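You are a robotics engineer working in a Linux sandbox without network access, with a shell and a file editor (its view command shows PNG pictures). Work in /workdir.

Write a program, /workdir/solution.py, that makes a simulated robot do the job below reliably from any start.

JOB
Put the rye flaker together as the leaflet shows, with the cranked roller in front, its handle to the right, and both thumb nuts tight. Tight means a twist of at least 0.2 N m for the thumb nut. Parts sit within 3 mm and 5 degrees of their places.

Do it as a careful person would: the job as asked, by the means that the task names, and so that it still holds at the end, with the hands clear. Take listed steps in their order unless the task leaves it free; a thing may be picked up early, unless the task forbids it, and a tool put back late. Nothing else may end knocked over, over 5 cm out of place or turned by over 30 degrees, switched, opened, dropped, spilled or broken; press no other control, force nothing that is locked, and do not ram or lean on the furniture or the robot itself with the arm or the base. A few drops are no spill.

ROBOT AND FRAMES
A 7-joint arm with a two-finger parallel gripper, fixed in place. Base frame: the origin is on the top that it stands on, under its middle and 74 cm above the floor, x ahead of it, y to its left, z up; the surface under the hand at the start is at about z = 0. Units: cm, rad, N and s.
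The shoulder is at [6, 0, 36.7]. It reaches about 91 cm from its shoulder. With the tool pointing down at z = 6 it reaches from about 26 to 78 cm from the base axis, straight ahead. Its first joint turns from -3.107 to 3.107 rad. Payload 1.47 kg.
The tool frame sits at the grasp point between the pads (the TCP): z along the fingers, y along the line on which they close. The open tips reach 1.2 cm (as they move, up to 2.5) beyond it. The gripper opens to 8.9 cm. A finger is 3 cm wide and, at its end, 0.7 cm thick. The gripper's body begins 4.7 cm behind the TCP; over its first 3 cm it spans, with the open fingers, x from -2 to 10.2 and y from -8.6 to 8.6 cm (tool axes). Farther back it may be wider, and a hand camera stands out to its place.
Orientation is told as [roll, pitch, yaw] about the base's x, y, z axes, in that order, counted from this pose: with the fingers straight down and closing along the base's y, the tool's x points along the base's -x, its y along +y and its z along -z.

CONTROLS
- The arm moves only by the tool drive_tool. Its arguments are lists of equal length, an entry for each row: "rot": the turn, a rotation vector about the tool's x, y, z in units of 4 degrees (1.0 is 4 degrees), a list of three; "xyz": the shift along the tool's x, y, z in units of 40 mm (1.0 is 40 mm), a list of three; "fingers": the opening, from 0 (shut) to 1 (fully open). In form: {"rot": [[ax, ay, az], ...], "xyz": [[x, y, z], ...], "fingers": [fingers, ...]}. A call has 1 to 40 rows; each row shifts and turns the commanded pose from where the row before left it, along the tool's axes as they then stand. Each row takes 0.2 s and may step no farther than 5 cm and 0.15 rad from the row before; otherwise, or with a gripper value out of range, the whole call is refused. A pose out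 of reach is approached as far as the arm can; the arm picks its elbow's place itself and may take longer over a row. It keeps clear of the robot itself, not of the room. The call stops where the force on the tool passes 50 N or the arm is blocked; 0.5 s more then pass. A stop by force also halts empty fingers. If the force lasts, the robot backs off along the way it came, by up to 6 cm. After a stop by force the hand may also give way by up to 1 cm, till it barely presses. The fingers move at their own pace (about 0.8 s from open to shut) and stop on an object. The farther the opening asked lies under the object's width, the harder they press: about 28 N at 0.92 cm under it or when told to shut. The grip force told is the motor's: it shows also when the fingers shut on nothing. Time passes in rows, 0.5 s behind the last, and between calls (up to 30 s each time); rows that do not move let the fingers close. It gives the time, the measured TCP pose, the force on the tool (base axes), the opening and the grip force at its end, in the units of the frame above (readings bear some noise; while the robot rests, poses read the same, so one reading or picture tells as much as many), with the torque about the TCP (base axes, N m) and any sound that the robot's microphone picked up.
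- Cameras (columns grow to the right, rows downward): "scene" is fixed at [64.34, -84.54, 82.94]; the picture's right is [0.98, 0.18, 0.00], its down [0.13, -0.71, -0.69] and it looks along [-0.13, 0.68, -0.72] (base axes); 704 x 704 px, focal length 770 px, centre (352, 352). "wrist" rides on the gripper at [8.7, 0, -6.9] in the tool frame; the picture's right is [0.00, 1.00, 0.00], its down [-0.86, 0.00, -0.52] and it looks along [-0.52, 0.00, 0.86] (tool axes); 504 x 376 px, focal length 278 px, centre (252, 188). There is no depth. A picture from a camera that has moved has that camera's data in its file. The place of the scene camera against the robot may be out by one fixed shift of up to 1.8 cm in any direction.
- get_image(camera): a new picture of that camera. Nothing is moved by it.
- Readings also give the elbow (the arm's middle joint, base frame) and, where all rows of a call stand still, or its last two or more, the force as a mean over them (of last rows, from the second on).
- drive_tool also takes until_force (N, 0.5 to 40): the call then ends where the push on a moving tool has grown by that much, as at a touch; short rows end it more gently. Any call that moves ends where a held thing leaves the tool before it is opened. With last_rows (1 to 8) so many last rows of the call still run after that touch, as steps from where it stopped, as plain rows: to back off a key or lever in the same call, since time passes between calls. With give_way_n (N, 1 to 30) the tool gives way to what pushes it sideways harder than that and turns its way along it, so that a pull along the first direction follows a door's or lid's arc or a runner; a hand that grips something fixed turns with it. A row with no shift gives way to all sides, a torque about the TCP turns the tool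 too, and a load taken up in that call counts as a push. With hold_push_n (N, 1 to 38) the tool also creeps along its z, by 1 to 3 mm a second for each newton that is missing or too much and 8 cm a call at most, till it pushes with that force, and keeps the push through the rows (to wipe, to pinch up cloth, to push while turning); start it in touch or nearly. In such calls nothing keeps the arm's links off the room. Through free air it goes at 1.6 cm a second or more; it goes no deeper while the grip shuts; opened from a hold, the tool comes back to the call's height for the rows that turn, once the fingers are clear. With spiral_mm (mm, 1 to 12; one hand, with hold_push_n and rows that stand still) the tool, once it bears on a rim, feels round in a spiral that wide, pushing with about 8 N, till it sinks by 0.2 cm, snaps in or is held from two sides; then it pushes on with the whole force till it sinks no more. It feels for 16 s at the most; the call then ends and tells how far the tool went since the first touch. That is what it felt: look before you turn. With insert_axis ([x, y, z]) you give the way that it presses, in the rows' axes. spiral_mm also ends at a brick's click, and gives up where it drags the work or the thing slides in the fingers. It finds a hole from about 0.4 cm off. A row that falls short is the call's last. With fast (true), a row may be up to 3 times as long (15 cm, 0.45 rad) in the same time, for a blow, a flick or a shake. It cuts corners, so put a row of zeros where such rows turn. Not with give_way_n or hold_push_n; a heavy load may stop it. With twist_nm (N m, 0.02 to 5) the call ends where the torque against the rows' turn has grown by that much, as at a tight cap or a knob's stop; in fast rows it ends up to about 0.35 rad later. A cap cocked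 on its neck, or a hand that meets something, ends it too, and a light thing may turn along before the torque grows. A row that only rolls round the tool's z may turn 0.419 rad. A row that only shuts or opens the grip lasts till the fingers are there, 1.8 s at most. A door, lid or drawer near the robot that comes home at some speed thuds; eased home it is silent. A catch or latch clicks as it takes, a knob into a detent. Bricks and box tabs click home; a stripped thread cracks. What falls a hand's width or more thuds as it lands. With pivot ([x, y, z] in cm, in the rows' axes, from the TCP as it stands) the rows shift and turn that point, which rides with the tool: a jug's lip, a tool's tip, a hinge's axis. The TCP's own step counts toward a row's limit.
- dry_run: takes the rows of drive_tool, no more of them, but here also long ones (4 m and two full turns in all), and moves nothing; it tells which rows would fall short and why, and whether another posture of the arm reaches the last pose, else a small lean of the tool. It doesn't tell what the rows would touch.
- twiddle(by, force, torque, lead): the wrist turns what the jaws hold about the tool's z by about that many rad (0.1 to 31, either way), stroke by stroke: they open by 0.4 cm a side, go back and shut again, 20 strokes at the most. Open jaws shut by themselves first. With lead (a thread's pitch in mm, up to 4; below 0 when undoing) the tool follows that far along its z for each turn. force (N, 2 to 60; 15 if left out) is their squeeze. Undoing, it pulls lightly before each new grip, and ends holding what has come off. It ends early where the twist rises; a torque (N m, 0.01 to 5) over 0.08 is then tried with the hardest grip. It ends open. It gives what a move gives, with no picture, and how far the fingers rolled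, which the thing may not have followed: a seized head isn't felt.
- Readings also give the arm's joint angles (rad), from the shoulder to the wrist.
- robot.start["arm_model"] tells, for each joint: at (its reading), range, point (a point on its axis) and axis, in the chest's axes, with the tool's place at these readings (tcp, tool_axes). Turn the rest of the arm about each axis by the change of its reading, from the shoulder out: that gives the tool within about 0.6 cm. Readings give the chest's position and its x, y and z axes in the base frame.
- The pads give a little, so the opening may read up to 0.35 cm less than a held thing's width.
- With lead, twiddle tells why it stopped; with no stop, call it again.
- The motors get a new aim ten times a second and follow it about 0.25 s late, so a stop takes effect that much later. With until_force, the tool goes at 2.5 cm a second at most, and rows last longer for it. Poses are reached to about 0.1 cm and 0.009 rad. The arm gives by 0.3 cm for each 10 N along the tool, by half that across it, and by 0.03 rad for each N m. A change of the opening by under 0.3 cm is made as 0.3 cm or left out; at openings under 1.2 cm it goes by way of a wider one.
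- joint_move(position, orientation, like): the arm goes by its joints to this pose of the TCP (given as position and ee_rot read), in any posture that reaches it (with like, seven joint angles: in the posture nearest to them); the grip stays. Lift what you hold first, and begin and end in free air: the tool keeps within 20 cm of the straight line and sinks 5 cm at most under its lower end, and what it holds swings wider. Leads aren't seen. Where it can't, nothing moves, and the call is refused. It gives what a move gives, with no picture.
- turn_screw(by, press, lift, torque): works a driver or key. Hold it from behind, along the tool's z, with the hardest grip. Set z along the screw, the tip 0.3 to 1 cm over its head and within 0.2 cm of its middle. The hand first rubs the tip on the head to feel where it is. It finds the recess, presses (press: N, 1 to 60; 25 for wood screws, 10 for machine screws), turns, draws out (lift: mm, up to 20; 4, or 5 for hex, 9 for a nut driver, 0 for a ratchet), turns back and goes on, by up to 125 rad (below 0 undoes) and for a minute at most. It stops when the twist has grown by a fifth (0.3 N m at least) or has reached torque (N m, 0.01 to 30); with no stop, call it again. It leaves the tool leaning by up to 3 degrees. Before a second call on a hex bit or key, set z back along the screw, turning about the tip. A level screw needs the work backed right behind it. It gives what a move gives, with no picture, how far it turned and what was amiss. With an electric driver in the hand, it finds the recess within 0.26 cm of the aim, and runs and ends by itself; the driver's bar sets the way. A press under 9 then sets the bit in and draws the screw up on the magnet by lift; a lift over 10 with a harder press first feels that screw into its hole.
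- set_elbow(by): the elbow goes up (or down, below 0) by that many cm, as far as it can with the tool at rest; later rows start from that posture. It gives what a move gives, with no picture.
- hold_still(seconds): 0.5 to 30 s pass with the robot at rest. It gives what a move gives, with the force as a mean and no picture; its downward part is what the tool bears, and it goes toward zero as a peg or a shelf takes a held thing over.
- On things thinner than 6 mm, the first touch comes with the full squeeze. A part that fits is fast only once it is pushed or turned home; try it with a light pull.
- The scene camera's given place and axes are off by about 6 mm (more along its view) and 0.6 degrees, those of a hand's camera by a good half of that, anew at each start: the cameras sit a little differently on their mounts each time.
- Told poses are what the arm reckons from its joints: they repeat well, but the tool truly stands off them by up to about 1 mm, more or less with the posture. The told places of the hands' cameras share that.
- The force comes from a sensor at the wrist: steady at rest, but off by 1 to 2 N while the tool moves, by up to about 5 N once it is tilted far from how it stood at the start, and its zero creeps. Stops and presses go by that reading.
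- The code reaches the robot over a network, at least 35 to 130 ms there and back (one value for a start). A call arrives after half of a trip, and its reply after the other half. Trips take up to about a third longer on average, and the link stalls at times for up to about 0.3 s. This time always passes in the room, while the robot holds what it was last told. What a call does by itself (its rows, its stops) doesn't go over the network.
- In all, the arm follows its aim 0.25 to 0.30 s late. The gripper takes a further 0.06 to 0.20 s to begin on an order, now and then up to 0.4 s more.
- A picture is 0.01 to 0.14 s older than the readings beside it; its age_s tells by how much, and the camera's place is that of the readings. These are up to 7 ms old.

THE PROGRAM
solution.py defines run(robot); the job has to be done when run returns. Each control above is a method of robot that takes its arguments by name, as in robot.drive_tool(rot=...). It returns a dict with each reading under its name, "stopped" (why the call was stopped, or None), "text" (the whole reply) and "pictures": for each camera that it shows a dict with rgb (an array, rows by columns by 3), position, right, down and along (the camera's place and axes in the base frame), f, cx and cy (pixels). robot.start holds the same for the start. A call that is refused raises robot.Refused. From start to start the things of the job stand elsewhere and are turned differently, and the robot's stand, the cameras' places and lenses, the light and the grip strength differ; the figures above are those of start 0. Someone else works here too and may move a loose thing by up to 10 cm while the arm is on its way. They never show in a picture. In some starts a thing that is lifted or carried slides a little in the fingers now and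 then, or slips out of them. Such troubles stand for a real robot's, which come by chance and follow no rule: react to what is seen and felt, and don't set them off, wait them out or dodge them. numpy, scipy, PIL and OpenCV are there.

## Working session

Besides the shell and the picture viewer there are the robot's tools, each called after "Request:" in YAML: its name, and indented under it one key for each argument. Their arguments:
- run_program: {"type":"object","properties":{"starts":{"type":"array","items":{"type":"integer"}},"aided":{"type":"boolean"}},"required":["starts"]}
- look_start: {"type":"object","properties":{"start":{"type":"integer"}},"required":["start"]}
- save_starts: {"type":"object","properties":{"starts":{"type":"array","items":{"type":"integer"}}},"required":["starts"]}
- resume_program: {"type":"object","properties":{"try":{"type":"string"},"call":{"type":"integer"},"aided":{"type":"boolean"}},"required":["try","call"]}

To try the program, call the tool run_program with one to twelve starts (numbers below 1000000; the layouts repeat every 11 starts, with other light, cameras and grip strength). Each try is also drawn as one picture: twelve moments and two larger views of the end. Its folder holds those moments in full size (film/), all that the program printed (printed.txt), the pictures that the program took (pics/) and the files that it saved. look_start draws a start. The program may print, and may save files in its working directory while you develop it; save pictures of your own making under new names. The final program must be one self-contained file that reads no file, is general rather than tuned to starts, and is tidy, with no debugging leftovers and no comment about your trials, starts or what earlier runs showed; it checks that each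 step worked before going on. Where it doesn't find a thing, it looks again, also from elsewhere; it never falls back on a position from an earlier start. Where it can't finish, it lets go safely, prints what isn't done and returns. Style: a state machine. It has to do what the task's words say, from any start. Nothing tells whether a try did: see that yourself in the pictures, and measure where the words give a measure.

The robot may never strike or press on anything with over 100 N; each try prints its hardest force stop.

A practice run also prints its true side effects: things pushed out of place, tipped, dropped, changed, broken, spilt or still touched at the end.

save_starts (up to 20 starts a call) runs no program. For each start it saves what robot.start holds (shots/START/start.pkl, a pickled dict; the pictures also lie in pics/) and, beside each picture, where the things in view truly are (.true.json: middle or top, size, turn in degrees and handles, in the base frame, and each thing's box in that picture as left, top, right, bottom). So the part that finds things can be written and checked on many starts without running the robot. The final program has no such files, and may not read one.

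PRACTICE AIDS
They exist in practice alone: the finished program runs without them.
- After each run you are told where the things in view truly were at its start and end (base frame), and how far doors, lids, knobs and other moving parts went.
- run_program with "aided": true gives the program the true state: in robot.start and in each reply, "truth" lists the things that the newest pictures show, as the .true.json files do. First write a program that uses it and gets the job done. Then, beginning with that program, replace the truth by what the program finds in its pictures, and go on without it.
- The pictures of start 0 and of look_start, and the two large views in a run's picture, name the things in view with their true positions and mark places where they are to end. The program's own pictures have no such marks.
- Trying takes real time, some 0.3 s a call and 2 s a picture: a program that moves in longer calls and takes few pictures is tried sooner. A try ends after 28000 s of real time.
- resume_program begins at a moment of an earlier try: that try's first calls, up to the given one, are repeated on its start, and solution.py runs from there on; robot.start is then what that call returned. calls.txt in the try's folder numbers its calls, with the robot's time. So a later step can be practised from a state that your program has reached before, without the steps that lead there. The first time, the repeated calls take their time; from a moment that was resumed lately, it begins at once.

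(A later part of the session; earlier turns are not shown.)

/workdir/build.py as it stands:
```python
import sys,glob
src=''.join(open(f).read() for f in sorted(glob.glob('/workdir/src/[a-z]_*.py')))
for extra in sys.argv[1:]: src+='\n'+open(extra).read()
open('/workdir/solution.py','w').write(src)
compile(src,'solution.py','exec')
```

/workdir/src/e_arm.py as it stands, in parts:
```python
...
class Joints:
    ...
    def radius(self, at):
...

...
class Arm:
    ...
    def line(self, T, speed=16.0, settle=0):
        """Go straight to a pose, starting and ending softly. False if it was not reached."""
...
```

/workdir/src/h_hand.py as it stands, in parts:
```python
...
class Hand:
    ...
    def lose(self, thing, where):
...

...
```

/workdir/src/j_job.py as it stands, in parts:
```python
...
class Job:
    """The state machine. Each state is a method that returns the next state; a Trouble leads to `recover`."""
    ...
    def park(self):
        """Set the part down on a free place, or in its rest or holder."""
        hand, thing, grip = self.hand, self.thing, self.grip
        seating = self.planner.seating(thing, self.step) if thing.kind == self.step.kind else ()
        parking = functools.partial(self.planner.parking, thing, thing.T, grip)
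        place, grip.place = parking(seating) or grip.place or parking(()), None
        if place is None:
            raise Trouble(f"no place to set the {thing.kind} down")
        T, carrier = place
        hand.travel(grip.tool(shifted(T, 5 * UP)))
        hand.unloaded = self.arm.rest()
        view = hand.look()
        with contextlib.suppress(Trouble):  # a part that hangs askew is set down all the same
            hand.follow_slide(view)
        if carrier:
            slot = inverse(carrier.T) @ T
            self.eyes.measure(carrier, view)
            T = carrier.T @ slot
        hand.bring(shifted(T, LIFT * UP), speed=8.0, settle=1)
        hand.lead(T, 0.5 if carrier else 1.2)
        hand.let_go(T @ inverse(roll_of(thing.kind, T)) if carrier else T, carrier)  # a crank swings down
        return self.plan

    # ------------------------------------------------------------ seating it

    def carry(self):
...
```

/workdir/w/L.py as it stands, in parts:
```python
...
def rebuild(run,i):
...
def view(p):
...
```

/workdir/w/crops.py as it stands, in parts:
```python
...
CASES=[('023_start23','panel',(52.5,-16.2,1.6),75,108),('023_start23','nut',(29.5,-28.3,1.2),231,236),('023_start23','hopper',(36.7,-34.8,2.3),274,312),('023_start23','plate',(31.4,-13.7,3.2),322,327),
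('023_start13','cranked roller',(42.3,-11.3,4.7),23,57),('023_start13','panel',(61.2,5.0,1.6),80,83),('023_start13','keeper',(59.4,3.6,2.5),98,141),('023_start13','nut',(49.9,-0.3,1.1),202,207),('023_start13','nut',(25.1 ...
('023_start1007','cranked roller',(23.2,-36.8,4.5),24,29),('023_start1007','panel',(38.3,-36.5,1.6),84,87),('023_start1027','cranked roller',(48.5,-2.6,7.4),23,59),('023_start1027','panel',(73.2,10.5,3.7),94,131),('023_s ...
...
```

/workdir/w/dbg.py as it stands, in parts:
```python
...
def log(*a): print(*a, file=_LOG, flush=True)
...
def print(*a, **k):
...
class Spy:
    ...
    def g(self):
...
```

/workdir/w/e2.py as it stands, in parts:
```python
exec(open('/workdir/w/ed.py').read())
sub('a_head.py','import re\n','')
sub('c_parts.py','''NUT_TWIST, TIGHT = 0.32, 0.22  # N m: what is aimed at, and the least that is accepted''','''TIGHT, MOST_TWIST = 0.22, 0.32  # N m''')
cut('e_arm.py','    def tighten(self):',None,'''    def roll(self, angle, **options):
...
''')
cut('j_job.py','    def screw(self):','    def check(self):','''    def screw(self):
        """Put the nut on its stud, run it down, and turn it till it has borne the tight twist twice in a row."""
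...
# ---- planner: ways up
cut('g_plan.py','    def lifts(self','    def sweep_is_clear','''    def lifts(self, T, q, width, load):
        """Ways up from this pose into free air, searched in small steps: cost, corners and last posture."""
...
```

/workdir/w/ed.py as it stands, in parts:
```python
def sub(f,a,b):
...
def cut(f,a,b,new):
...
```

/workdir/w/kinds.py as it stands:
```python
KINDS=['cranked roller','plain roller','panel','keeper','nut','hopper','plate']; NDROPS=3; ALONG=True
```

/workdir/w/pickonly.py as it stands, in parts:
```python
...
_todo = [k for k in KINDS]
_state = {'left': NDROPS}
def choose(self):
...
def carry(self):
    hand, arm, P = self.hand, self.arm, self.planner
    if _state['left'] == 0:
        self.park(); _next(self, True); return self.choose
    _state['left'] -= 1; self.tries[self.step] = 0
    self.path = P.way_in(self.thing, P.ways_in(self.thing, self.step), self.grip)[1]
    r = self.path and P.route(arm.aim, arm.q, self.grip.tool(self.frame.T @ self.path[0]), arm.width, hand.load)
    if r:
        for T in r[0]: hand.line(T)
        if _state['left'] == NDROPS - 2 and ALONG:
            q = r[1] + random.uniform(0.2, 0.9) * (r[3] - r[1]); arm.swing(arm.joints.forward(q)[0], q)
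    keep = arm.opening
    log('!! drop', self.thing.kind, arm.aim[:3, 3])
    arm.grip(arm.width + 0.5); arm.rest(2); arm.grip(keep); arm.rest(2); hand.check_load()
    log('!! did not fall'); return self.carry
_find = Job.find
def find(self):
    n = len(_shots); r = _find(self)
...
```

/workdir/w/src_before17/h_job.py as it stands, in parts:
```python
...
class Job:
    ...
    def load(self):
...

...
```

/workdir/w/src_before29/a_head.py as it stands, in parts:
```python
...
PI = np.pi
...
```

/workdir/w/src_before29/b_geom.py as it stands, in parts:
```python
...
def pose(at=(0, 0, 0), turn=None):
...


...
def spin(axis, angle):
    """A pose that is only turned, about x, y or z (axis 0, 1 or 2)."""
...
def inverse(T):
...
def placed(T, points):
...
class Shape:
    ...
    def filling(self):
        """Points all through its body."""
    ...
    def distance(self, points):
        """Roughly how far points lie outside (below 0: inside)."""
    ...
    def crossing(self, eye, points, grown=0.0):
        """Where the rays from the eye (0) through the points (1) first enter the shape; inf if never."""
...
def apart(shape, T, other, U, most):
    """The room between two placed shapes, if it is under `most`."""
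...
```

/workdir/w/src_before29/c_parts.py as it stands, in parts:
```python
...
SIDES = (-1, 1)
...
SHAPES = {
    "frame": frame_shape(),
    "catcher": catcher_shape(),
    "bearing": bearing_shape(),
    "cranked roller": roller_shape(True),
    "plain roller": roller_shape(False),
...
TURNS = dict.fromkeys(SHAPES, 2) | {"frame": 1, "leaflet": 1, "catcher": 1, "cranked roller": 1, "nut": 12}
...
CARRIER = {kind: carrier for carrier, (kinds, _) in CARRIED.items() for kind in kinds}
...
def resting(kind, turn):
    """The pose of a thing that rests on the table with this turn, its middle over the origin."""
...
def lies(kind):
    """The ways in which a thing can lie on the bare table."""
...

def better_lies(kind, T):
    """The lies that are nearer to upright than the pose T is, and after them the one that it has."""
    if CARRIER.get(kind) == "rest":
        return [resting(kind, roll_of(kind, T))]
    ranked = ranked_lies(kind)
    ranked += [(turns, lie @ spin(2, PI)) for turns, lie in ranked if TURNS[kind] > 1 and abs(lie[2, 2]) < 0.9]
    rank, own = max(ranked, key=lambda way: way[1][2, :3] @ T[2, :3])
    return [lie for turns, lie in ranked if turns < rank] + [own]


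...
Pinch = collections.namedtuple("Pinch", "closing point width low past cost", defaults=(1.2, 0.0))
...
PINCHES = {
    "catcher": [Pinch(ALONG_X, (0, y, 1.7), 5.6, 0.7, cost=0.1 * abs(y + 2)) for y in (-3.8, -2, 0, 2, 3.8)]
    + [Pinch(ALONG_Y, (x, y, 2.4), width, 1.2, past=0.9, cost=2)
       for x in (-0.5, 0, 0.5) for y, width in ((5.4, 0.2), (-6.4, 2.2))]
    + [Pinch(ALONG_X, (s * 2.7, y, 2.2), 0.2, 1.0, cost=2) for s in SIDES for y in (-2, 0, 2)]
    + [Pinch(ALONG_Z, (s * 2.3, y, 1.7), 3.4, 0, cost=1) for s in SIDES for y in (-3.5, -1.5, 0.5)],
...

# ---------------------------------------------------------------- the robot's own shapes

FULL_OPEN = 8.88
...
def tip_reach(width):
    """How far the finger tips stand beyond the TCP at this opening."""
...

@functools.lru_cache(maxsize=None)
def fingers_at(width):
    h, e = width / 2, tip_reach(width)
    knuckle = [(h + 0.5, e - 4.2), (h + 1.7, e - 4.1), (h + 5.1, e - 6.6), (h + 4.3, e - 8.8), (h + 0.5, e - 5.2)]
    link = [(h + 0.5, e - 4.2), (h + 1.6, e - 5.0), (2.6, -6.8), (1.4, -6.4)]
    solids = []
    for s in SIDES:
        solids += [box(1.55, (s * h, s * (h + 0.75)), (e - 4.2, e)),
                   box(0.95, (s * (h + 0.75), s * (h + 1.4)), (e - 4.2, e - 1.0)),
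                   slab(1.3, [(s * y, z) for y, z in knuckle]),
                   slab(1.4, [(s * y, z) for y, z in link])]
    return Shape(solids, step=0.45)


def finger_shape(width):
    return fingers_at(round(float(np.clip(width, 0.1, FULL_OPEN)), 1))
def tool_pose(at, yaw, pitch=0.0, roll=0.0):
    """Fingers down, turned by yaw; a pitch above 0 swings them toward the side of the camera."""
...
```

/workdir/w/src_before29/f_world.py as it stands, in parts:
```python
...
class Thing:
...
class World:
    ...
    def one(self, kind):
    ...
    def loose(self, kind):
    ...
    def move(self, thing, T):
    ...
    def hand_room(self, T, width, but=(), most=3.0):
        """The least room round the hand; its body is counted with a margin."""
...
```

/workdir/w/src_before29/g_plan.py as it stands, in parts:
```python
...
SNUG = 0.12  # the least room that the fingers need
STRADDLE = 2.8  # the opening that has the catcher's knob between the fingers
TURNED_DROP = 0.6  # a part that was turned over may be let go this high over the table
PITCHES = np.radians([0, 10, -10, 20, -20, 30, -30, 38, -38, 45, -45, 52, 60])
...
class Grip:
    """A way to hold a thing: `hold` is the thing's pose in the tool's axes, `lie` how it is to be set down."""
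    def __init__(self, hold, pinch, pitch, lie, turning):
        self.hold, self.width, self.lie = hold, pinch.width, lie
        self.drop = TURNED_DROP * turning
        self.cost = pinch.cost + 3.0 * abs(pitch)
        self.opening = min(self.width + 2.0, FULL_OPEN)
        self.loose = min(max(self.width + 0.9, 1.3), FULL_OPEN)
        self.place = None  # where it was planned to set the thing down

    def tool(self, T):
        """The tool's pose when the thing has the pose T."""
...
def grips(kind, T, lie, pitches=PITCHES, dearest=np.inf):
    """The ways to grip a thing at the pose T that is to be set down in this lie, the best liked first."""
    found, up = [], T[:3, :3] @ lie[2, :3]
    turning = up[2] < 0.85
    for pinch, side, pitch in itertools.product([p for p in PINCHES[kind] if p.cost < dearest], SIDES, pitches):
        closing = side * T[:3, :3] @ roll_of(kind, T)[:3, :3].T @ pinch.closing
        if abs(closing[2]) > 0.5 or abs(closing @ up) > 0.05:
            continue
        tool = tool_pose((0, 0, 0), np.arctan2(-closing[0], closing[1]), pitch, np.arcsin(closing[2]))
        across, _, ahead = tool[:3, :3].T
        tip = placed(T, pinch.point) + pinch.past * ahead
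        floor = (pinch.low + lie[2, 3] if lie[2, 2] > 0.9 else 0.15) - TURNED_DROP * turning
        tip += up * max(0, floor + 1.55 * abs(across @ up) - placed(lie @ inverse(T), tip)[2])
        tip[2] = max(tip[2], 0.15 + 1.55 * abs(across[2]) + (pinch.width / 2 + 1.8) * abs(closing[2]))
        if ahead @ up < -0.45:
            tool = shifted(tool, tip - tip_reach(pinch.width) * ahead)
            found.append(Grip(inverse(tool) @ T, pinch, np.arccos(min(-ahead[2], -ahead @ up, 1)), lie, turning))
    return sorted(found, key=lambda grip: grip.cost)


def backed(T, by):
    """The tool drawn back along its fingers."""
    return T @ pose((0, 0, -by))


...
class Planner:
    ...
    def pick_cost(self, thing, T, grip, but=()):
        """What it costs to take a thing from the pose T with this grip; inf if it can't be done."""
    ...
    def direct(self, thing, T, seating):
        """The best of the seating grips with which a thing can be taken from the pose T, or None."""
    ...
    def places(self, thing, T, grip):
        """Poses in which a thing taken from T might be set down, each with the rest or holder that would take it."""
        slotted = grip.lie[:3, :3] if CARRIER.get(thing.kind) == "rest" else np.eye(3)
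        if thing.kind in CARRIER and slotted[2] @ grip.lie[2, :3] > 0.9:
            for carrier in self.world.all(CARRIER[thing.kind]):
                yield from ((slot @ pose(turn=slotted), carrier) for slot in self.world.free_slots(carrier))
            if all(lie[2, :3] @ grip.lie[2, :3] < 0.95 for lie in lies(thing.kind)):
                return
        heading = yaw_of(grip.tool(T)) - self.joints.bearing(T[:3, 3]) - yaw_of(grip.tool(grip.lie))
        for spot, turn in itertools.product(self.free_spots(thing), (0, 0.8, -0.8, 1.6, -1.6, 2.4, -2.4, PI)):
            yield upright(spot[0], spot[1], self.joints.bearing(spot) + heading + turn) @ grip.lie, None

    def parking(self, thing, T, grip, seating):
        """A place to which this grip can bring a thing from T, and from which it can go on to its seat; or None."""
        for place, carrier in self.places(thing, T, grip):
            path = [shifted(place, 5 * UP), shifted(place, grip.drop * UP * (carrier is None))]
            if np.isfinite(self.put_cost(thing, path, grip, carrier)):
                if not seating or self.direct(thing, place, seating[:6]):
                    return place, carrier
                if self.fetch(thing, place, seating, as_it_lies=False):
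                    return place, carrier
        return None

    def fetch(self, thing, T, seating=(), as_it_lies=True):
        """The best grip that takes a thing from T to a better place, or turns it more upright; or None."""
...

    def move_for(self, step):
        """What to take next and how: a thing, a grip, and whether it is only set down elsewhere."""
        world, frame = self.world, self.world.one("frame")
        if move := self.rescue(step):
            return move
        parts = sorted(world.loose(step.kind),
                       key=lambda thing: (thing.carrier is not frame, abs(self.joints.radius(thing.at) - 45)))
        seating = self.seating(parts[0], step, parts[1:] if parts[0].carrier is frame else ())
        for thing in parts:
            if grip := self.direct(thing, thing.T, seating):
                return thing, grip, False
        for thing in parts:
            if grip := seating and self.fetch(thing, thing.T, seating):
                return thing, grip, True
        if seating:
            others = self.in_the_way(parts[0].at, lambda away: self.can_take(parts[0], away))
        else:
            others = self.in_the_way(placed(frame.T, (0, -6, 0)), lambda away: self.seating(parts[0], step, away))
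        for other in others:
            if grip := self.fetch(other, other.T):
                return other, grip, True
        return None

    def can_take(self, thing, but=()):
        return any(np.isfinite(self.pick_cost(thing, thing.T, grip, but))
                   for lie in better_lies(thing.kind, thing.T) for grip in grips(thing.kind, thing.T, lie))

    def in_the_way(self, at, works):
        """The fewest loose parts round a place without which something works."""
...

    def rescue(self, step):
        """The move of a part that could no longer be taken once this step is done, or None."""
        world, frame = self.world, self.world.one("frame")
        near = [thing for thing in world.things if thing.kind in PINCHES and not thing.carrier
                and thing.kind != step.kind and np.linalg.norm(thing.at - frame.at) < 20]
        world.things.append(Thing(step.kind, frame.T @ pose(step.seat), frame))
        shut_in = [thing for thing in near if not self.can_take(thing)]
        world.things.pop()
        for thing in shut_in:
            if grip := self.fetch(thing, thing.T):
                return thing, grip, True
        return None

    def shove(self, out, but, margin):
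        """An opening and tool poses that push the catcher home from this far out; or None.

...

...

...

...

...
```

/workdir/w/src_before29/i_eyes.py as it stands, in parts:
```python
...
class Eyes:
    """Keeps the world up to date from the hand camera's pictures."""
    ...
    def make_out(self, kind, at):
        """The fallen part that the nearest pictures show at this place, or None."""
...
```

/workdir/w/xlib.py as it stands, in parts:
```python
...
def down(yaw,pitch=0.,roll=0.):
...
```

```bash
cd /workdir && python3 - <<'E'
exec(open('/workdir/w/ed.py').read())
sub('c_parts.py','''# ---------------------------------------------------------------- the robot's own shapes
''','''
@functools.lru_cache(maxsize=None)
def odd_pinches(kind):
    """The usual pinches, and others all over a part wherever two of its faces lie opposite."""
    shape, found = SHAPES[kind], list(PINCHES[kind])
    for normal in np.unique(np.round(shape.planes[:, :3], 4), axis=0):
        near, far = (eye + shape.crossing(eye, shape.filling)[:, None] * (shape.filling - eye)
                     for eye in (1000 * normal, -1000 * normal))
        square = np.minimum(shape.distance(near + 0.1 * normal), shape.distance(far - 0.1 * normal)) > 0.097
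        found += [Pinch(normal, (a + b) / 2, (a - b) @ normal, 0) for a, b in zip(near[square], far[square])]
    return [pinch for pinch in found if pinch.width < 8]


# ---------------------------------------------------------------- the robot's own shapes
''')
sub('c_parts.py','''def better_lies(kind, T):''','''def is_steady(kind, lie):
    return any(lie[2, :3] @ other[2, :3] > 0.95 or lie[2, :3] @ (other @ spin(2, PI))[2, :3] > 0.95 and TURNS[kind] > 1
               for other in lies(kind))


def better_lies(kind, T):''') if False else None
sub('g_plan.py','''        self.place = None  # where it was planned to set the thing down
''','''        self.place = None  # where it was planned to set the thing down
        self.topples = False  # the thing will not stay in that lie
''')
sub('g_plan.py','''def backed(T, by):''','''def closing_along(closing, pitch, at=(0, 0, 0)):
    """A tool pose with the fingers closing along this line."""
    return tool_pose(at, np.arctan2(-closing[0], closing[1]), pitch, np.arcsin(closing[2]))


def backed(T, by):''')
sub('g_plan.py','''        tool = tool_pose((0, 0, 0), np.arctan2(-closing[0], closing[1]), pitch, np.arcsin(closing[2]))
        across''','''        tool = closing_along(closing, pitch)
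        across''')
sub('g_plan.py','''        if thing.kind in CARRIER and slotted[2] @ grip.lie[2, :3] > 0.9:''','''        if thing.kind in CARRIER and slotted[2] @ grip.lie[2, :3] > 0.9 and not grip.topples:''')
sub('g_plan.py','''                if not seating or self.direct(thing, place, seating[:6]):''','''                if not seating or grip.topples or self.direct(thing, place, seating[:6]):''')
cut('g_plan.py','    def move_for(self, step):','    def can_take(','''    def deepest(self, thing, tool, width):
        """How far the tool must be drawn back till the fingers have room round a thing; inf if that is too far."""
        back = 0.0
        for _ in range(4):
            T = backed(tool, back)
            room = apart(finger_shape(width + 0.6), T, thing.shape, thing.T, 0.2)
            for opening in (width + NARROW, width):
                room = min(room, self.world.hand_room(T, opening, [thing], 0.2)) if room > back - DEEP else room
            if room >= SNUG:
                return back
            back += SNUG + 0.03 - room
            if back > DEEP:
                break
        return np.inf

    def odd_grips(self, thing):
        """Tool poses and pinches of any sort, tried at random, that have room round a thing; the best first."""
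        rng, T, found = np.random.default_rng(len(self.snags)), thing.T, []
        pinches = [pinch for pinch in odd_pinches(thing.kind) if abs(T[2, :3] @ pinch.closing) < 0.88]
        for k in rng.integers(len(pinches), size=2500):
            pinch, aside = pinches[k], rng.choice((-1.0, -0.5, 0.0, 0.0, 0.5, 1.0))
            closing = rng.choice(SIDES) * T[:3, :3] @ pinch.closing
            tool = closing_along(closing, rng.choice(PITCHES), placed(T, pinch.point))
            tool = tool @ pose((aside, 0, DEEP - tip_reach(pinch.width)))
            if len(found) < 150 and tool[2, 2] < -0.45 and (back := self.deepest(thing, tool, pinch.width)) < DEEP:
                lever = np.linalg.norm(pinch.point - thing.shape.filling.mean(0))
                cost = lever + 1.5 * back + abs(aside) + 3 * np.arccos(min(-tool[2, 2], 1))
                found.append((backed(tool, back), pinch._replace(cost=cost)))
        return sorted(found, key=lambda way: way[1].cost)

    def salvage(self, thing):
        """A grip that gets a thing out of a tight spot, if only to let it topple on a free place; or None."""
        hanging = resting(thing.kind, pose(turn=thing.T[:3, :3]))
        for tool, pinch in self.odd_grips(thing):
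            for lie in better_lies(thing.kind, thing.T) + [hanging]:
                grip = Grip(inverse(tool) @ thing.T, pinch, 0.0, lie, True)
                grip.opening, grip.topples = min(grip.width + NARROW, FULL_OPEN), lie is hanging
                if not np.isfinite(self.pick_cost(thing, thing.T, grip)):
                    break
                grip.place = grip.tool(lie)[2, 2] < -0.45 and self.parking(thing, thing.T, grip, ())
                if grip.place:
                    return grip
        return None

    def moves(self, step):
        """What might be taken next, the best first: a thing, a grip or None, and whether it is only set down."""
        frame = self.world.one("frame")
        yield from ((thing, self.fetch(thing, thing.T), True) for thing in self.shut_in_by(step))
        parts = sorted(self.world.loose(step.kind), key=lambda thing: (
            thing.carrier is not frame, not thing.fallen, abs(self.joints.radius(thing.at) - 45)))
        first = parts[:1] if parts[0].fallen else parts
        seating = self.seating(parts[0], step, parts[1:] if parts[0].carrier is frame else ())
        if seating:
            yield from ((thing, self.direct(thing, thing.T, seating), False) for thing in first)
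            yield from ((thing, self.fetch(thing, thing.T, seating), True) for thing in first)
            others = self.in_the_way(parts[0].at, lambda away: self.can_take(parts[0], away))
        else:
            others = self.in_the_way(placed(frame.T, (0, -6, 0)), lambda away: self.seating(parts[0], step, away))
        yield from ((other, self.fetch(other, other.T), True) for other in others)
        yield from ((thing, self.salvage(thing), True) for thing in (first if seating else others))
        yield from ((thing, self.direct(thing, thing.T, seating), False) for thing in parts[len(first):])

    def move_for(self, step):
        return next((move for move in self.moves(step) if move[1]), None)

''')
cut('g_plan.py','    def rescue(self, step):','    def shove(','''    def shut_in_by(self, step):
        """The parts that could no longer be taken once this step is done."""
        world, frame = self.world, self.world.one("frame")
        near = [thing for thing in world.things if thing.kind in PINCHES and not thing.carrier
                and thing.kind != step.kind and np.linalg.norm(thing.at - frame.at) < 20]
        world.things.append(Thing(step.kind, frame.T @ pose(step.seat), frame))
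        shut_in = [thing for thing in near if not self.can_take(thing)]
        world.things.pop()
        return shut_in

''')
sub('g_plan.py','''STRADDLE = 2.8''','''NARROW = 1.0  # in a tight spot they open by only this much more than a part's width
DEEP = 1.3  # and reach up to this far past the point that they pinch
STRADDLE = 2.8''')
sub('j_job.py','''  # a crank swings down
''','''  # a crank swings down
        if grip.topples:
            self.fallen.add(thing.kind)
            hand.lose(thing, thing.middle)
''')
E
cat > w/t45.py <<'E'
exec(open('/workdir/w/crops.py').read())
class H: pass
for n in map(int,sys.argv[1:]):
    run,kind,at,a,b=CASES[n]
    sh,J,W,P=rebuild(run,a); ii=range(a,a+5 if b-a>=5 else b)
    f='/workdir/w/case%d.pkl'%n
    if not os.path.exists(f) or not os.path.getsize(f):
        h=H(); h.world=W; E=Eyes(h); E.views=[view(sh[i]) for i in ii]; t=E.make_out(kind,np.array(at))
        if t is None: print(n,'not made out'); continue
        pickle.dump(t.T,open(f,'wb'))
    t=Thing(kind,pickle.load(open(f,'rb'))); t.fallen=True; W.things.append(t); W.unknown=8.5
    t0=time.time(); G=P.odd_grips(t); t1=time.time(); g=P.salvage(t)
    print(n,kind,len(odd_pinches(kind)),'odd',len(G),'%.0fs'%(t1-t0),g and ('w %.1f cost %.1f tilt %d topples %s carrier %s'%(g.width,g.cost,np.degrees(np.arccos(min(1,-g.tool(t.T)[2,2]))),g.topples,g.place[1] and g.place[1].kind),'tip',placed(inverse(g.hold),(0,0,tip_reach(g.width)))),'%.0fs'%(time.time()-t1),flush=True)
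E
(python3 w/t45.py 0 1 2 3 4 5 7 8 9 > w/o1.txt 2>&1 & python3 w/t45.py 10 11 12 13 14 15 16 17 > w/o2.txt 2>&1; wait; cat w/o1.txt w/o2.txt | cut -c1-170)
```

```text
0 panel 487 odd 0 6s None 7s
1 nut 458 odd 9 4s ('w 2.5 cost 3.3 tilt 20 topples False carrier None', 'tip', array([-0.16,  0.  ,  0.85])) 4s
2 hopper 157 odd 133 12s ('w 4.4 cost 3.7 tilt 0 topples False carrier None', 'tip', array([ 0.59, -0.  , -0.41])) 14s
3 plate 176 odd 150 2s ('w 3.9 cost 3.3 tilt 5 topples False carrier None', 'tip', array([ 0.  , -0.06,  1.27])) 2s
4 cranked roller 424 odd 150 7s ('w 3.9 cost 2.3 tilt 2 topples False carrier rest', 'tip', array([-0.18, -0.39, -0.67])) 10s
5 panel 487 odd 1 9s ('w 7.9 cost 5.5 tilt 20 topples False carrier None', 'tip', array([ 0.  , -0.1 ,  5.45])) 10s
7 nut 458 odd 40 6s ('w 2.5 cost 1.9 tilt 10 topples False carrier None', 'tip', array([1.14, 0.  , 0.85])) 7s
8 nut 458 odd 150 7s ('w 2.5 cost 1.3 tilt 10 topples True carrier None', 'tip', array([0.45, 0.77, 0.71])) 6s
9 cranked roller 424 odd 150 7s ('w 3.9 cost 2.1 tilt 15 topples False carrier rest', 'tip', array([1.15, 0.38, 0.67])) 6s
10 panel 487 odd 150 8s ('w 5.6 cost 0.9 tilt 10 topples True carrier None', 'tip', array([1.23, 0.37, 2.8 ])) 5s
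11 cranked roller 424 odd 150 3s ('w 3.9 cost 2.0 tilt 1 topples False carrier rest', 'tip', array([ 1.13,  1.54, -0.  ])) 3s
12 panel 487 odd 110 10s ('w 5.6 cost 0.3 tilt 0 topples True carrier None', 'tip', array([1.21, 0.64, 2.8 ])) 9s
13 nut 458 odd 0 6s None 6s
14 plate 176 odd 150 1s ('w 5.3 cost 3.4 tilt 17 topples False carrier None', 'tip', array([0.89, 0.  , 0.91])) 2s
15 plain roller 398 odd 95 5s ('w 3.9 cost 0.7 tilt 0 topples False carrier rest', 'tip', array([-0.67, -0.  , -1.3 ])) 4s
16 hopper 157 odd 150 2s ('w 5.5 cost 2.4 tilt 0 topples False carrier None', 'tip', array([-0. ,  0. ,  4.6])) 2s
17 plain roller 398 odd 4 3s ('w 3.0 cost 3.2 tilt 10 topples False carrier rest', 'tip', array([-0.  ,  2.77, -0.76])) 3s
```

```bash
cd /workdir && python3 - <<'E'
s=open('/workdir/w/pickonly.py').read()
s=s.replace("_state = {'left': NDROPS}","_state = {'left': NDROPS, 'home': True}")
s=s.replace("""    _state['left'] -= 1; self.tries[self.step] = 0
""","""    if self.thing.kind in CARRIER and not _state['home'] and not _state.get('parked'):
        log('!! recovered', self.thing.kind); _state['parked'] = True; return self.park
    _state['left'] -= 1; self.tries[self.step] = 0; _state['parked'] = False
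""")
s=s.replace("""_find = Job.find
""","""_take = Job.take
def take(self):
    _state['home'] = self.thing.carrier is not None
    log('!! take', self.thing.kind, 'w %.1f open %.1f cost %.1f topples %s propped %s park %s' % (self.grip.width, self.grip.opening, self.grip.cost, self.grip.topples, self.thing.propped, self.parking)); return _take(self)
Job.take = take
_find = Job.find
""")
open('/workdir/w/pickonly.py','w').write(s)
open('/workdir/w/kinds.py','w').write("KINDS=['cranked roller','plain roller','panel','nut']; NDROPS=3; ALONG=False\n")
E
python3 build.py w/dbg.py w/kinds.py w/pickonly.py && python3 w/t9.py 0 3 9
```

```text
 0 (park catc p10 w5.6) bend4,2 catc p0 w5.6 y-11.9,-6.0 17s | bear p0 w1.6 1s | bear p0 w1.6 1s | cran p0 w4.0 1s | plai p0 w3.0 1s | keep p10 w1.6 1s | keep p0 w1.6 1s | pane p0 w0.4 1s | pane p0 w0.4 1s | plat p0 w3.9 1s | nut p0 w2.6 1s | nut p0 w2.6 1s | (park hopp p38 w0.1) hopp p0 w5.5 2s | 
 3 catc p10 w5.6 y-11.9,-5.0 4s | bear p0 w1.6 1s | bear p0 w1.6 1s | cran p0 w4.0 1s | plai p0 w3.0 1s | keep p0 w1.6 1s | keep p20 w1.6 1s | pane p0 w0.4 1s | pane p0 w0.4 1s | bend3,2 plat p10 w5.3 1s | nut p0 w2.6 1s | nut p0 w2.6 1s | hopp p10 w5.5 1s | 
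 9 catc p0 w5.6 y-11.9,-6.0 5s | bear p0 w1.6 1s | bear p0 w1.6 1s | cran p0 w3.0 1s | plai p10 w3.0 1s | keep p0 w1.6 1s | keep p20 w1.6 1s | pane p0 w0.4 1s | pane p0 w0.4 1s | plat p0 w3.9 1s | nut p0 w2.6 1s | (park nut p10 w2.6) nut p0 w2.6 5s | (park hopp p30 w0.1) hopp p0 w5.5 3s | 
```

Request:
run_program:
  starts: [1,2,3]
  aided: true

```text
start 1: the program ran to its end; ended at 735 s after 462 calls; force stops 0; side effects: none; picture: runs/029_start1/film.png
truly, at the start (base frame, cm): flaker frame middle [46.4, -15.0, 6.9], turned 87.0 degrees; enamel catcher middle [81.6, -23.9, 1.7], turned 49.0 degrees; bronze bearing middle [64.4, -5.8, 1.5], turned -8.0 degrees; black keeper middle [52.9, -37.6, 1.3], turned -85.0 degrees; green panel middle [59.4, -25.5, 3.3], turned -180.0 degrees; bronze bearing middle [74.1, -7.5, 1.5], turned 2.0 degrees; black keeper middle [49.6, -1.4, 1.3], turned 121.0 degrees; green panel middle [59.5, -31.0, 3.3], turned -180.0 degrees; cranked roller middle [19.8, -27.6, 5.4], turned 173.0 degrees; plain roller middle [21.8, -35.6, 7.8], turned 173.0 degrees; top plate middle [23.7, -5.8, 1.1], turned -55.0 degrees; copper hopper middle [1.8, -25.0, 3.6], turned -24.0 degrees; thumb nut middle [40.6, -31.0, 0.8], turned 97.0 degrees; thumb nut middle [31.0, -17.6, 0.8], turned -21.0 degrees; roller rest middle [22.3, -31.8, 4.0], turned 173.0 degrees; panel holder middle [59.5, -28.2, 1.1], turned -180.0 degrees
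truly, at the end (base frame, cm): flaker frame middle [46.4, -15.0, 6.9], turned 87.0 degrees; enamel catcher middle [81.6, -23.9, 1.7], turned 49.0 degrees; bronze bearing middle [64.4, -5.8, 1.5], turned -8.0 degrees; black keeper middle [52.9, -37.6, 1.3], turned -85.0 degrees; green panel middle [59.6, -25.5, 3.3], turned 1.0 degrees; bronze bearing middle [74.1, -7.5, 1.5], turned 2.0 degrees; black keeper middle [48.0, 3.0, 1.3], turned 127.0 degrees; green panel middle [59.5, -31.0, 3.3], turned -179.0 degrees; cranked roller middle [20.0, -27.5, 5.4], turned 171.0 degrees; plain roller middle [21.7, -35.5, 7.8], turned -8.0 degrees; top plate middle [23.7, -5.8, 1.1], turned -55.0 degrees; copper hopper middle [1.8, -25.0, 3.6], turned -24.0 degrees; thumb nut middle [24.1, -40.9, 1.3], turned 24.0 degrees; thumb nut middle [30.7, -13.9, 0.8], turned 23.0 degrees; roller rest middle [22.3, -31.7, 4.0], turned 172.0 degrees; panel holder middle [59.5, -28.2, 1.1], turned -179.0 degrees
trouble: the cranked roller has left the fingers
trouble: the cranked roller is not where it was
trouble: the cranked roller has left the fingers
trouble: the cranked roller has left the fingers
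trouble: the plain roller has left the fingers
trouble: the plain roller has left the fingers
trouble: the plain roller has left the fingers
trouble: the panel has left the fingers
trouble: the panel has left the fingers
trouble: the panel has left the fingers
trouble: the nut has left the fingers
trouble: the nut has left the fingers
no way to bring the nut to its seat
not done: catcher, bearing, bearing, cranked roller, plain roller, keeper, keeper, panel, panel, plate, nut, nut, hopper

start 2: the program ran to its end; ended at 1089 s after 719 calls; force stops 0; side effects: none; picture: runs/029_start2/film.png
truly, at the start (base frame, cm): flaker frame middle [57.7, -0.8, 6.9], turned 152.0 degrees; enamel catcher middle [45.9, 11.7, 1.7], turned 145.0 degrees; bronze bearing middle [34.3, 25.3, 1.5], turned 140.0 degrees; black keeper middle [57.1, 34.6, 1.3], turned -134.0 degrees; green panel middle [68.3, 13.8, 3.3], turned -133.0 degrees; bronze bearing middle [48.1, 26.9, 1.5], turned -97.0 degrees; black keeper middle [56.7, 47.6, 1.3], turned 97.0 degrees; green panel middle [72.4, 10.1, 3.3], turned -133.0 degrees; cranked roller middle [37.9, -17.0, 5.4], turned -116.0 degrees; plain roller middle [46.1, -17.7, 7.8], turned -116.0 degrees; top plate middle [23.5, -1.3, 1.1], turned -20.0 degrees; copper hopper middle [24.2, -29.1, 3.6], turned -66.0 degrees; thumb nut middle [31.8, 7.7, 0.8], turned -101.0 degrees; thumb nut middle [38.2, -3.6, 0.8], turned -164.0 degrees; roller rest middle [42.6, -16.0, 4.0], turned -116.0 degrees; panel holder middle [70.4, 11.9, 1.1], turned -133.0 degrees
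truly, at the end (base frame, cm): flaker frame middle [57.7, -0.8, 6.9], turned 152.0 degrees; enamel catcher middle [45.9, 11.7, 1.7], turned 145.0 degrees; bronze bearing middle [34.3, 25.3, 1.5], turned 140.0 degrees; black keeper middle [57.1, 34.6, 1.3], turned -134.0 degrees; green panel middle [68.3, 13.8, 3.3], turned 47.0 degrees; bronze bearing middle [48.1, 26.9, 1.5], turned -97.0 degrees; black keeper middle [56.7, 47.6, 1.3], turned 97.0 degrees; green panel middle [72.5, 10.2, 3.3], turned -133.0 degrees; cranked roller middle [40.2, -11.3, 5.4], turned 60.0 degrees; plain roller middle [45.2, -17.6, 7.8], turned -120.0 degrees; top plate middle [23.5, -1.3, 1.1], turned -20.0 degrees; copper hopper middle [24.2, -29.1, 3.6], turned -66.0 degrees; thumb nut middle [31.8, 7.7, 0.8], turned -101.0 degrees; thumb nut middle [29.1, -50.0, 0.8], turned -141.0 degrees; roller rest middle [41.9, -15.7, 4.0], turned -120.0 degrees
trouble: the cranked roller has left the fingers
trouble: the cranked roller has left the fingers
trouble: the cranked roller has left the fingers
trouble: the plain roller has left the fingers
trouble: the plain roller has left the fingers
trouble: the plain roller has left the fingers
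trouble: the panel has left the fingers
trouble: the panel has left the fingers
trouble: the panel has left the fingers
trouble: the nut has left the fingers
solution.py:2431: RuntimeWarning: invalid value encountered in arccos
  return 'ERR %s %.1f tilt %.1f/%s' % (thing.T[:3, :3].T @ (mid - t['centre']), np.degrees(wrap((yaw_of(thing.T) - np.radians(t['yaw'])) * n) / n), np.degrees(np.arccos(min(1, thing.T[2, 2]))), t['tilt'])
trouble: the nut has left the fingers
trouble: no free way
trouble: no free way
trouble: the arm would not swing there
trouble: the nut has left the fingers

start 3: the program ran to its end; ended at 962 s after 615 calls; force stops 0; side effects: none; picture: runs/029_start3/film.png
truly, at the start (base frame, cm): flaker frame middle [37.1, 32.2, 6.9], turned -106.0 degrees; enamel catcher middle [47.4, 64.5, 1.7], turned -14.0 degrees; bronze bearing middle [43.2, 17.4, 1.5], turned 72.0 degrees; black keeper middle [37.5, 71.9, 1.3], turned -21.0 degrees; green panel middle [24.4, 47.8, 3.3], turned -95.0 degrees; bronze bearing middle [18.6, 34.4, 1.5], turned 12.0 degrees; black keeper middle [18.8, 63.3, 1.3], turned 142.0 degrees; green panel middle [29.9, 47.2, 3.3], turned -95.0 degrees; cranked roller middle [37.9, 1.9, 5.4], turned -96.0 degrees; plain roller middle [45.8, 4.0, 7.8], turned -96.0 degrees; top plate middle [23.5, 4.8, 1.1], turned -16.0 degrees; copper hopper middle [25.0, -10.9, 3.6], turned -97.0 degrees; thumb nut middle [9.3, 31.0, 0.8], turned 142.0 degrees; thumb nut middle [28.2, 19.5, 0.8], turned 123.0 degrees; panel holder middle [27.2, 47.5, 1.1], turned -95.0 degrees; leaflet middle [60.9, 30.0, 13.3], turned -90.0 degrees
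truly, at the end (base frame, cm): flaker frame middle [37.1, 32.2, 6.9], turned -106.0 degrees; enamel catcher middle [47.4, 64.5, 1.7], turned -14.0 degrees; bronze bearing middle [43.2, 17.4, 1.5], turned 72.0 degrees; black keeper middle [37.5, 71.9, 1.3], turned -21.0 degrees; green panel middle [24.3, 47.8, 3.3], turned -95.0 degrees; bronze bearing middle [18.6, 34.4, 1.5], turned 12.0 degrees; black keeper middle [18.8, 63.3, 1.3], turned 142.0 degrees; green panel middle [29.8, 47.0, 3.3], turned -95.0 degrees; cranked roller middle [49.3, 6.1, 1.9], turned 100.0 degrees; plain roller middle [43.6, 4.3, 7.8], turned -97.0 degrees; top plate middle [23.5, 4.8, 1.1], turned -16.0 degrees; copper hopper middle [25.0, -10.9, 3.6], turned -97.0 degrees; thumb nut middle [4.1, 52.0, 0.8], turned 59.0 degrees; thumb nut middle [28.2, 19.5, 0.8], turned 123.0 degrees; panel holder middle [27.1, 47.5, 1.1], turned -95.0 degrees
trouble: the cranked roller has left the fingers
trouble: the cranked roller has left the fingers
trouble: the cranked roller has left the fingers
trouble: the plain roller is not where it was
trouble: the plain roller has left the fingers
trouble: the plain roller has left the fingers
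trouble: the plain roller has left the fingers
trouble: a straight move fell short
trouble: a straight move fell short
trouble: a straight move fell short
trouble: a straight move fell short
trouble: a straight move fell short
trouble: a straight move fell short
trouble: a straight move fell short
trouble: a straight move fell short
trouble: a straight move fell short
trouble: a straight move fell short
trouble: a straight move fell short
trouble: a straight move fell short
trouble: a straight move fell short
not done: catcher, bearing, bearing, cranked roller, plain roller, keeper, keeper, panel, panel, plate, nut, nut, hopper
trouble: the panel has left the fingers
trouble: the panel has left the fingers
trouble: the panel has left the fingers
trouble: the nut has left the fingers
trouble: the nut has left the fingers
trouble: the arm would not swing there
trouble: the nut has left the fingers
```

```bash
cd /workdir; for s in 1 2 3; do echo "#### $s"; grep -nE "!!|>>>" runs/029_start$s/log.txt | grep -v "has left\|!! drop" | sed -e 's/np.float64//g; s/array//g' | cut -c1-210; done
```

```text
#### 1
85:!! take keeper w 1.6 open 3.6 cost 0.0 topples False propped False park True
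123:!! take cranked roller w 4.0 open 6.0 cost 0.0 topples False propped False park False
157:!! truth 22 25 {(19.9, -27.8, 5.6): ([17.2, 4.0, 8.7], 169.0, 5, [0.5, 10.7])} known [(([ 19.77, -27.69,   5.46]), (1.0))]
167:>>> trouble: the cranked roller is not where it was
186:!! truth 26 29 {(19.9, -27.8, 5.6): ([17.2, 4.0, 8.7], 169.0, 5, [0.5, 10.7])} known [(([ 24.76, -36.13,   5.48]), (1.0))]
196:!! take cranked roller w 4.0 open 6.0 cost 0.0 topples False propped False park False
230:!! truth 32 35 {(19.9, -27.8, 5.6): ([17.2, 4.0, 8.7], 169.0, 5, [0.5, 10.7])} known [(([ 24.75, -36.14,   5.49]), (1.0))]
240:!! take cranked roller w 4.0 open 6.0 cost 0.0 topples False propped False park False
274:!! truth 38 41 {(19.9, -27.8, 5.6): ([17.2, 4.0, 8.7], 169.0, 5, [0.5, 10.7])} known [(([ 24.75, -36.06,   5.5 ]), (1.0))]
284:!! take cranked roller w 4.0 open 6.0 cost 0.0 topples False propped False park False
313:!! RESULT cranked roller ok left 0
323:!! take plain roller w 4.0 open 6.0 cost 0.0 topples False propped False park False
358:!! truth 48 51 {(21.7, -35.5, 7.8): ([11.2, 4.0, 4.0], -8.0, 34, [5.0, 10.6])} known [(([ 22.88, -28.18,   7.85]), (1.0))]
368:!! take plain roller w 3.0 open 5.0 cost 0.3 topples False propped False park False
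402:!! truth 54 57 {(21.7, -35.5, 7.8): ([11.2, 4.0, 4.0], -8.0, 34, [5.0, 10.6])} known [(([ 23.03, -28.13,   7.87]), (1.0))]
412:!! take plain roller w 3.0 open 5.0 cost 0.3 topples False propped False park False
447:!! truth 60 63 {(21.7, -35.5, 7.8): ([11.2, 4.0, 4.0], -8.0, 34, [5.0, 10.6])} known [(([ 23.04, -28.09,   7.88]), (1.0))]
457:!! take plain roller w 4.0 open 6.0 cost 0.0 topples False propped False park False
486:!! RESULT plain roller ok left 0
496:!! take panel w 0.4 open 2.4 cost 0.0 topples False propped False park False
531:!! truth 70 73 {(59.9, -25.3, 3.3): ([7.9, 0.4, 5.6], -179.0, 3, [0.5, 6.1]), (59.5, -31.0, 3.3): ([7.9, 0.4, 5.6], -179.0, 0, [0.5, 6.1])} known [(([ 59.55, -31.05,   3.33]), (1.0)), (([ 59.93, -25.59,   3
541:!! take panel w 0.4 open 2.4 cost 0.0 topples False propped False park False
576:!! truth 76 79 {(59.1, -25.3, 3.3): ([7.9, 0.4, 5.6], -179.0, 5, [0.5, 6.1]), (59.5, -31.0, 3.3): ([7.9, 0.4, 5.6], -179.0, 0, [0.5, 6.1])} known [(([ 59.54, -31.04,   3.28]), (1.0)), (([ 59.1 , -25.51,   3
586:!! take panel w 0.4 open 2.4 cost 0.0 topples False propped False park False
621:!! truth 82 85 {(62.0, -25.4, 3.3): ([7.9, 0.4, 5.6], -179.0, 0, [0.5, 6.1]), (59.5, -30.9, 3.3): ([7.9, 0.4, 5.6], -179.0, 0, [0.5, 6.1])} known [(([ 59.55, -30.98,   3.29]), (1.0)), (([ 62.08, -25.43,   3
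631:!! take panel w 0.4 open 2.4 cost 0.0 topples False propped False park False
656:!! RESULT panel ok left 0
665:!! take nut w 2.6 open 4.6 cost 0.0 topples False propped False park False
709:!! truth 92 97 {(24.1, -40.9, 1.3): ([2.6, 2.6, 1.6], 24.0, 90, [-0.3, 2.9]), (31.0, -17.6, 0.8): ([2.6, 2.6, 1.6], -21.0, 0, [0.0, 1.6])} known [(([ 31.03, -17.65,   0.78]), (1.0)), (([ 24.1 , -41.03,   1.
719:!! take nut w 2.6 open 4.6 cost 0.0 topples False propped False park False
763:!! truth 100 105 {(24.1, -40.9, 1.3): ([2.6, 2.6, 1.6], 24.0, 90, [-0.3, 2.9]), (30.7, -13.9, 0.8): ([2.6, 2.6, 1.6], 23.0, 180, [0.0, 1.6])} known [(([ 24.1 , -41.03,   1.26]), (0.0)), (([ 30.82, -13.94,  
774:>>> no way to bring the nut to its seat
778:>>> not done: catcher, bearing, bearing, cranked roller, plain roller, keeper, keeper, panel, panel, plate, nut, nut, hopper
779:!! RESULT nut FAIL left 1
#### 2
81:!! take cranked roller w 4.0 open 6.0 cost 0.0 topples False propped False park False
115:!! truth 17 20 {(37.6, -17.0, 5.4): ([17.2, 4.0, 8.7], -117.0, 0, [1.1, 9.8])} known [(([ 37.58, -16.95,   5.41]), (1.0))]
125:!! take cranked roller w 4.0 open 6.0 cost 0.0 topples False propped False park False
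159:!! truth 23 26 {(37.2, -16.7, 5.4): ([17.2, 4.0, 8.7], -120.0, 0, [1.1, 9.8])} known [(([ 37.18, -16.68,   5.39]), (1.0))]
169:!! take cranked roller w 4.0 open 6.0 cost 0.0 topples False propped False park False
203:!! truth 29 32 {(37.2, -16.6, 5.4): ([17.2, 4.0, 8.7], -119.0, 0, [1.1, 9.8])} known [(([ 37.12, -16.63,   5.41]), (1.0))]
213:!! take cranked roller w 4.0 open 6.0 cost 0.0 topples False propped False park False
242:!! RESULT cranked roller ok left 0
252:!! take plain roller w 4.0 open 6.0 cost 0.0 topples False propped False park False
286:!! truth 39 42 {(45.2, -17.8, 7.8): ([11.2, 4.0, 4.0], -120.0, 11, [5.4, 10.1])} known [(([ 45.21, -17.8 ,   7.78]), (1.0))]
296:!! take plain roller w 4.0 open 6.0 cost 0.0 topples False propped False park False
330:!! truth 45 48 {(45.2, -17.7, 7.8): ([11.2, 4.0, 4.0], -120.0, 11, [5.4, 10.1])} known [(([ 45.19, -17.74,   7.77]), (1.0))]
340:!! take plain roller w 4.0 open 6.0 cost 0.0 topples False propped False park False
375:!! truth 51 54 {(45.1, -17.7, 7.8): ([11.2, 4.0, 4.0], -120.0, 24, [5.2, 10.4])} known [(([ 45.08, -17.79,   7.77]), (1.0))]
385:!! take plain roller w 4.0 open 6.0 cost 0.0 topples False propped False park False
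413:!! RESULT plain roller ok left 0
424:!! take panel w 0.4 open 2.4 cost 0.0 topples False propped False park False
459:!! truth 61 64 {(68.1, 13.5, 3.3): ([7.9, 0.4, 5.6], -133.0, 0, [0.5, 6.1]), (72.4, 10.1, 3.3): ([7.9, 0.4, 5.6], -133.0, 0, [0.5, 6.1])} known [(([72.34, 10.09,  3.22]), (1.0)), (([68.06, 13.58,  3.23]), (
469:!! take panel w 0.4 open 2.4 cost 0.0 topples False propped False park False
504:!! truth 67 70 {(68.2, 13.8, 3.3): ([7.9, 0.4, 5.6], -133.0, 3, [0.5, 6.1]), (72.4, 10.1, 3.3): ([7.9, 0.4, 5.6], -133.0, 0, [0.5, 6.1])} known [(([72.33, 10.1 ,  3.2 ]), (1.0)), (([68.11, 13.62,  3.21]), (
514:!! take panel w 0.4 open 2.4 cost 0.0 topples False propped False park False
549:!! truth 73 76 {(68.6, 13.8, 3.3): ([7.9, 0.4, 5.6], -133.0, 4, [0.5, 6.1]), (72.5, 10.2, 3.3): ([7.9, 0.4, 5.6], -133.0, 0, [0.5, 6.1])} known [(([72.36, 10.09,  3.26]), (1.0)), (([68.47, 13.96,  3.28]), (
559:!! take panel w 0.4 open 2.4 cost 0.0 topples False propped False park False
584:!! RESULT panel ok left 0
594:!! take nut w 2.6 open 4.6 cost 0.0 topples False propped False park False
638:!! truth 83 88 {(31.8, 7.7, 0.8): ([2.6, 2.6, 1.6], -101.0, 0, [0.0, 1.6]), (37.8, -7.1, 0.8): ([2.6, 2.6, 1.6], -180.0, 180, [0.0, 1.6])} known [(([31.76,  7.61,  0.79]), (1.0)), (([37.7 , -7.11,  0.64]), 
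649:!! take nut w 2.6 open 4.6 cost 1.0 topples False propped True park True
686:!! take nut w 2.6 open 4.6 cost 2.4 topples False propped False park True
727:!! take nut w 2.6 open 4.6 cost 3.1 topples False propped False park True
768:!! take nut w 2.6 open 4.6 cost 0.0 topples False propped False park False
812:!! truth 103 108 {(31.8, 7.7, 0.8): ([2.6, 2.6, 1.6], -101.0, 0, [0.0, 1.6]), (38.9, -29.1, 0.8): ([2.6, 2.6, 1.6], -123.0, 180, [0.0, 1.6])} known [(([31.76,  7.61,  0.79]), (1.0)), (([ 38.86, -29.14,   0.
882:!! take nut w 2.6 open 4.6 cost 0.0 topples False propped False park True
996:!! take nut w 2.6 open 4.6 cost 2.4 topples False propped False park True
1036:!! take nut w 2.6 open 4.6 cost 3.1 topples False propped False park True
1051:>>> trouble: no free way
1057:>>> trouble: no free way
1071:>>> trouble: the arm would not swing there
1109:!! take nut w 2.6 open 4.6 cost 0.0 topples False propped False park False
1154:!! truth 137 142 {(31.8, 7.7, 0.8): ([2.6, 2.6, 1.6], -101.0, 0, [0.0, 1.6]), (17.4, -40.9, 0.8): ([2.6, 2.6, 1.6], -150.0, 0, [0.0, 1.6])} known [(([31.76,  7.61,  0.79]), (1.0)), (([ 17.38, -40.94,   0.7
1163:!! take nut w 2.6 open 4.6 cost 0.0 topples False propped False park False
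1191:!! RESULT nut ok left 0
#### 3
85:!! take cranked roller w 4.0 open 6.0 cost 0.0 topples False propped False park False
119:!! truth 18 21 {(37.8, 1.9, 5.4): ([17.2, 4.0, 8.7], -97.0, 0, [1.1, 9.8])} known [(([37.99,  2.  ,  5.36]), (1.0))]
129:!! take cranked roller w 4.0 open 6.0 cost 0.0 topples False propped False park False
163:!! truth 24 27 {(37.8, 2.0, 5.4): ([17.2, 4.0, 8.7], -97.0, 0, [1.1, 9.8])} known [(([37.89,  2.09,  5.4 ]), (1.0))]
173:!! take cranked roller w 4.0 open 6.0 cost 0.0 topples False propped False park False
207:!! truth 30 33 {(37.0, 2.3, 5.4): ([17.2, 4.0, 8.7], -100.0, 0, [1.1, 9.8])} known [(([37.19,  2.37,  5.39]), (1.0))]
217:!! take cranked roller w 4.0 open 6.0 cost 0.0 topples False propped False park False
246:!! RESULT cranked roller ok left 0
256:>>> trouble: the plain roller is not where it was
275:!! truth 38 41 {(45.1, 3.8, 7.8): ([11.2, 4.0, 4.0], -100.0, 11, [5.4, 10.1])} known [(([45.21,  3.9 ,  7.74]), (1.0))]
285:!! take plain roller w 4.0 open 6.0 cost 0.0 topples False propped False park False
320:!! truth 44 47 {(45.1, 3.8, 7.8): ([11.2, 4.0, 4.0], -100.0, 11, [5.4, 10.1])} known [(([37.68,  4.99,  7.73]), (1.0))]
331:!! take plain roller w 4.0 open 6.0 cost 0.0 topples False propped False park False
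366:!! truth 50 53 {(45.1, 3.8, 7.8): ([11.2, 4.0, 4.0], -99.0, 11, [5.4, 10.1])} known [(([37.62,  4.87,  7.77]), (1.0))]
377:!! take plain roller w 4.0 open 6.0 cost 0.0 topples False propped False park False
412:!! truth 56 59 {(44.9, 3.9, 7.8): ([11.2, 4.0, 4.0], -97.0, 11, [5.4, 10.1])} known [(([37.52,  4.94,  7.75]), (1.0))]
423:!! take plain roller w 3.0 open 5.0 cost 0.3 topples False propped False park False
448:>>> trouble: a straight move fell short
464:>>> trouble: a straight move fell short
480:>>> trouble: a straight move fell short
497:>>> trouble: a straight move fell short
513:>>> trouble: a straight move fell short
529:>>> trouble: a straight move fell short
545:>>> trouble: a straight move fell short
562:>>> trouble: a straight move fell short
578:>>> trouble: a straight move fell short
595:>>> trouble: a straight move fell short
612:>>> trouble: a straight move fell short
628:>>> trouble: a straight move fell short
645:>>> trouble: a straight move fell short
664:>>> not done: catcher, bearing, bearing, cranked roller, plain roller, keeper, keeper, panel, panel, plate, nut, nut, hopper
666:!! RESULT plain roller FAIL left 0
677:!! take panel w 0.4 open 2.4 cost 0.0 topples False propped False park False
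712:!! truth 79 82 {(24.6, 47.9, 3.3): ([7.9, 0.4, 5.6], -95.0, 5, [0.5, 6.1]), (29.9, 47.2, 3.3): ([7.9, 0.4, 5.6], -95.0, 0, [0.5, 6.1])} known [(([29.83, 47.3 ,  3.28]), (1.0)), (([24.51, 48.03,  3.28]), (1.
722:!! take panel w 0.4 open 2.4 cost 0.0 topples False propped False park False
757:!! truth 85 88 {(24.3, 46.9, 3.3): ([7.9, 0.4, 5.6], -95.0, 0, [0.5, 6.1]), (29.8, 47.0, 3.3): ([7.9, 0.4, 5.6], -95.0, 0, [0.5, 6.1])} known [(([29.8 , 47.3 ,  3.28]), (1.0)), (([24.32, 47.02,  3.28]), (1.
767:!! take panel w 0.4 open 2.4 cost 0.0 topples False propped False park False
802:!! truth 91 94 {(24.3, 48.6, 3.3): ([7.9, 0.4, 5.6], -95.0, 5, [0.5, 6.1]), (29.8, 47.0, 3.3): ([7.9, 0.4, 5.6], -95.0, 0, [0.5, 6.1])} known [(([29.74, 47.27,  3.27]), (1.0)), (([24.4 , 48.61,  3.27]), (1.
812:!! take panel w 0.4 open 2.4 cost 0.0 topples False propped False park False
837:!! RESULT panel ok left 0
846:!! take nut w 2.6 open 4.6 cost 0.0 topples False propped False park False
890:!! truth 101 106 {(9.8, 31.3, 0.8): ([2.6, 2.6, 1.6], 141.0, 0, [0.0, 1.6]), (28.2, 19.5, 0.8): ([2.6, 2.6, 1.6], 123.0, 0, [0.0, 1.6])} known [(([28.47, 19.61,  0.78]), (1.0)), (([ 9.89, 31.43,  0.79]), (1
899:!! take nut w 2.6 open 4.6 cost 0.0 topples False propped False park False
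943:!! truth 109 114 {(6.3, 28.5, 0.8): ([2.6, 2.6, 1.6], 131.0, 180, [0.0, 1.6]), (28.2, 19.5, 0.8): ([2.6, 2.6, 1.6], 123.0, 0, [0.0, 1.6])} known [(([28.47, 19.61,  0.78]), (1.0)), (([ 6.33, 28.53,  0.79]), 
953:!! take nut w 2.6 open 4.6 cost 2.4 topples False propped False park True
974:>>> trouble: the arm would not swing there
1005:!! take nut w 2.6 open 4.6 cost 2.4 topples False propped False park True
1045:!! take nut w 2.6 open 4.6 cost 0.0 topples False propped False park False
1089:!! truth 125 130 {(6.7, 42.9, 0.8): ([2.6, 2.6, 1.6], 56.0, 0, [0.0, 1.6]), (28.2, 19.5, 0.8): ([2.6, 2.6, 1.6], 123.0, 0, [0.0, 1.6])} known [(([28.47, 19.61,  0.78]), (1.0)), (([ 6.75, 42.94,  0.79]), (1
1098:!! take nut w 2.6 open 4.6 cost 0.0 topples False propped False park False
1126:!! RESULT nut ok left 0
```

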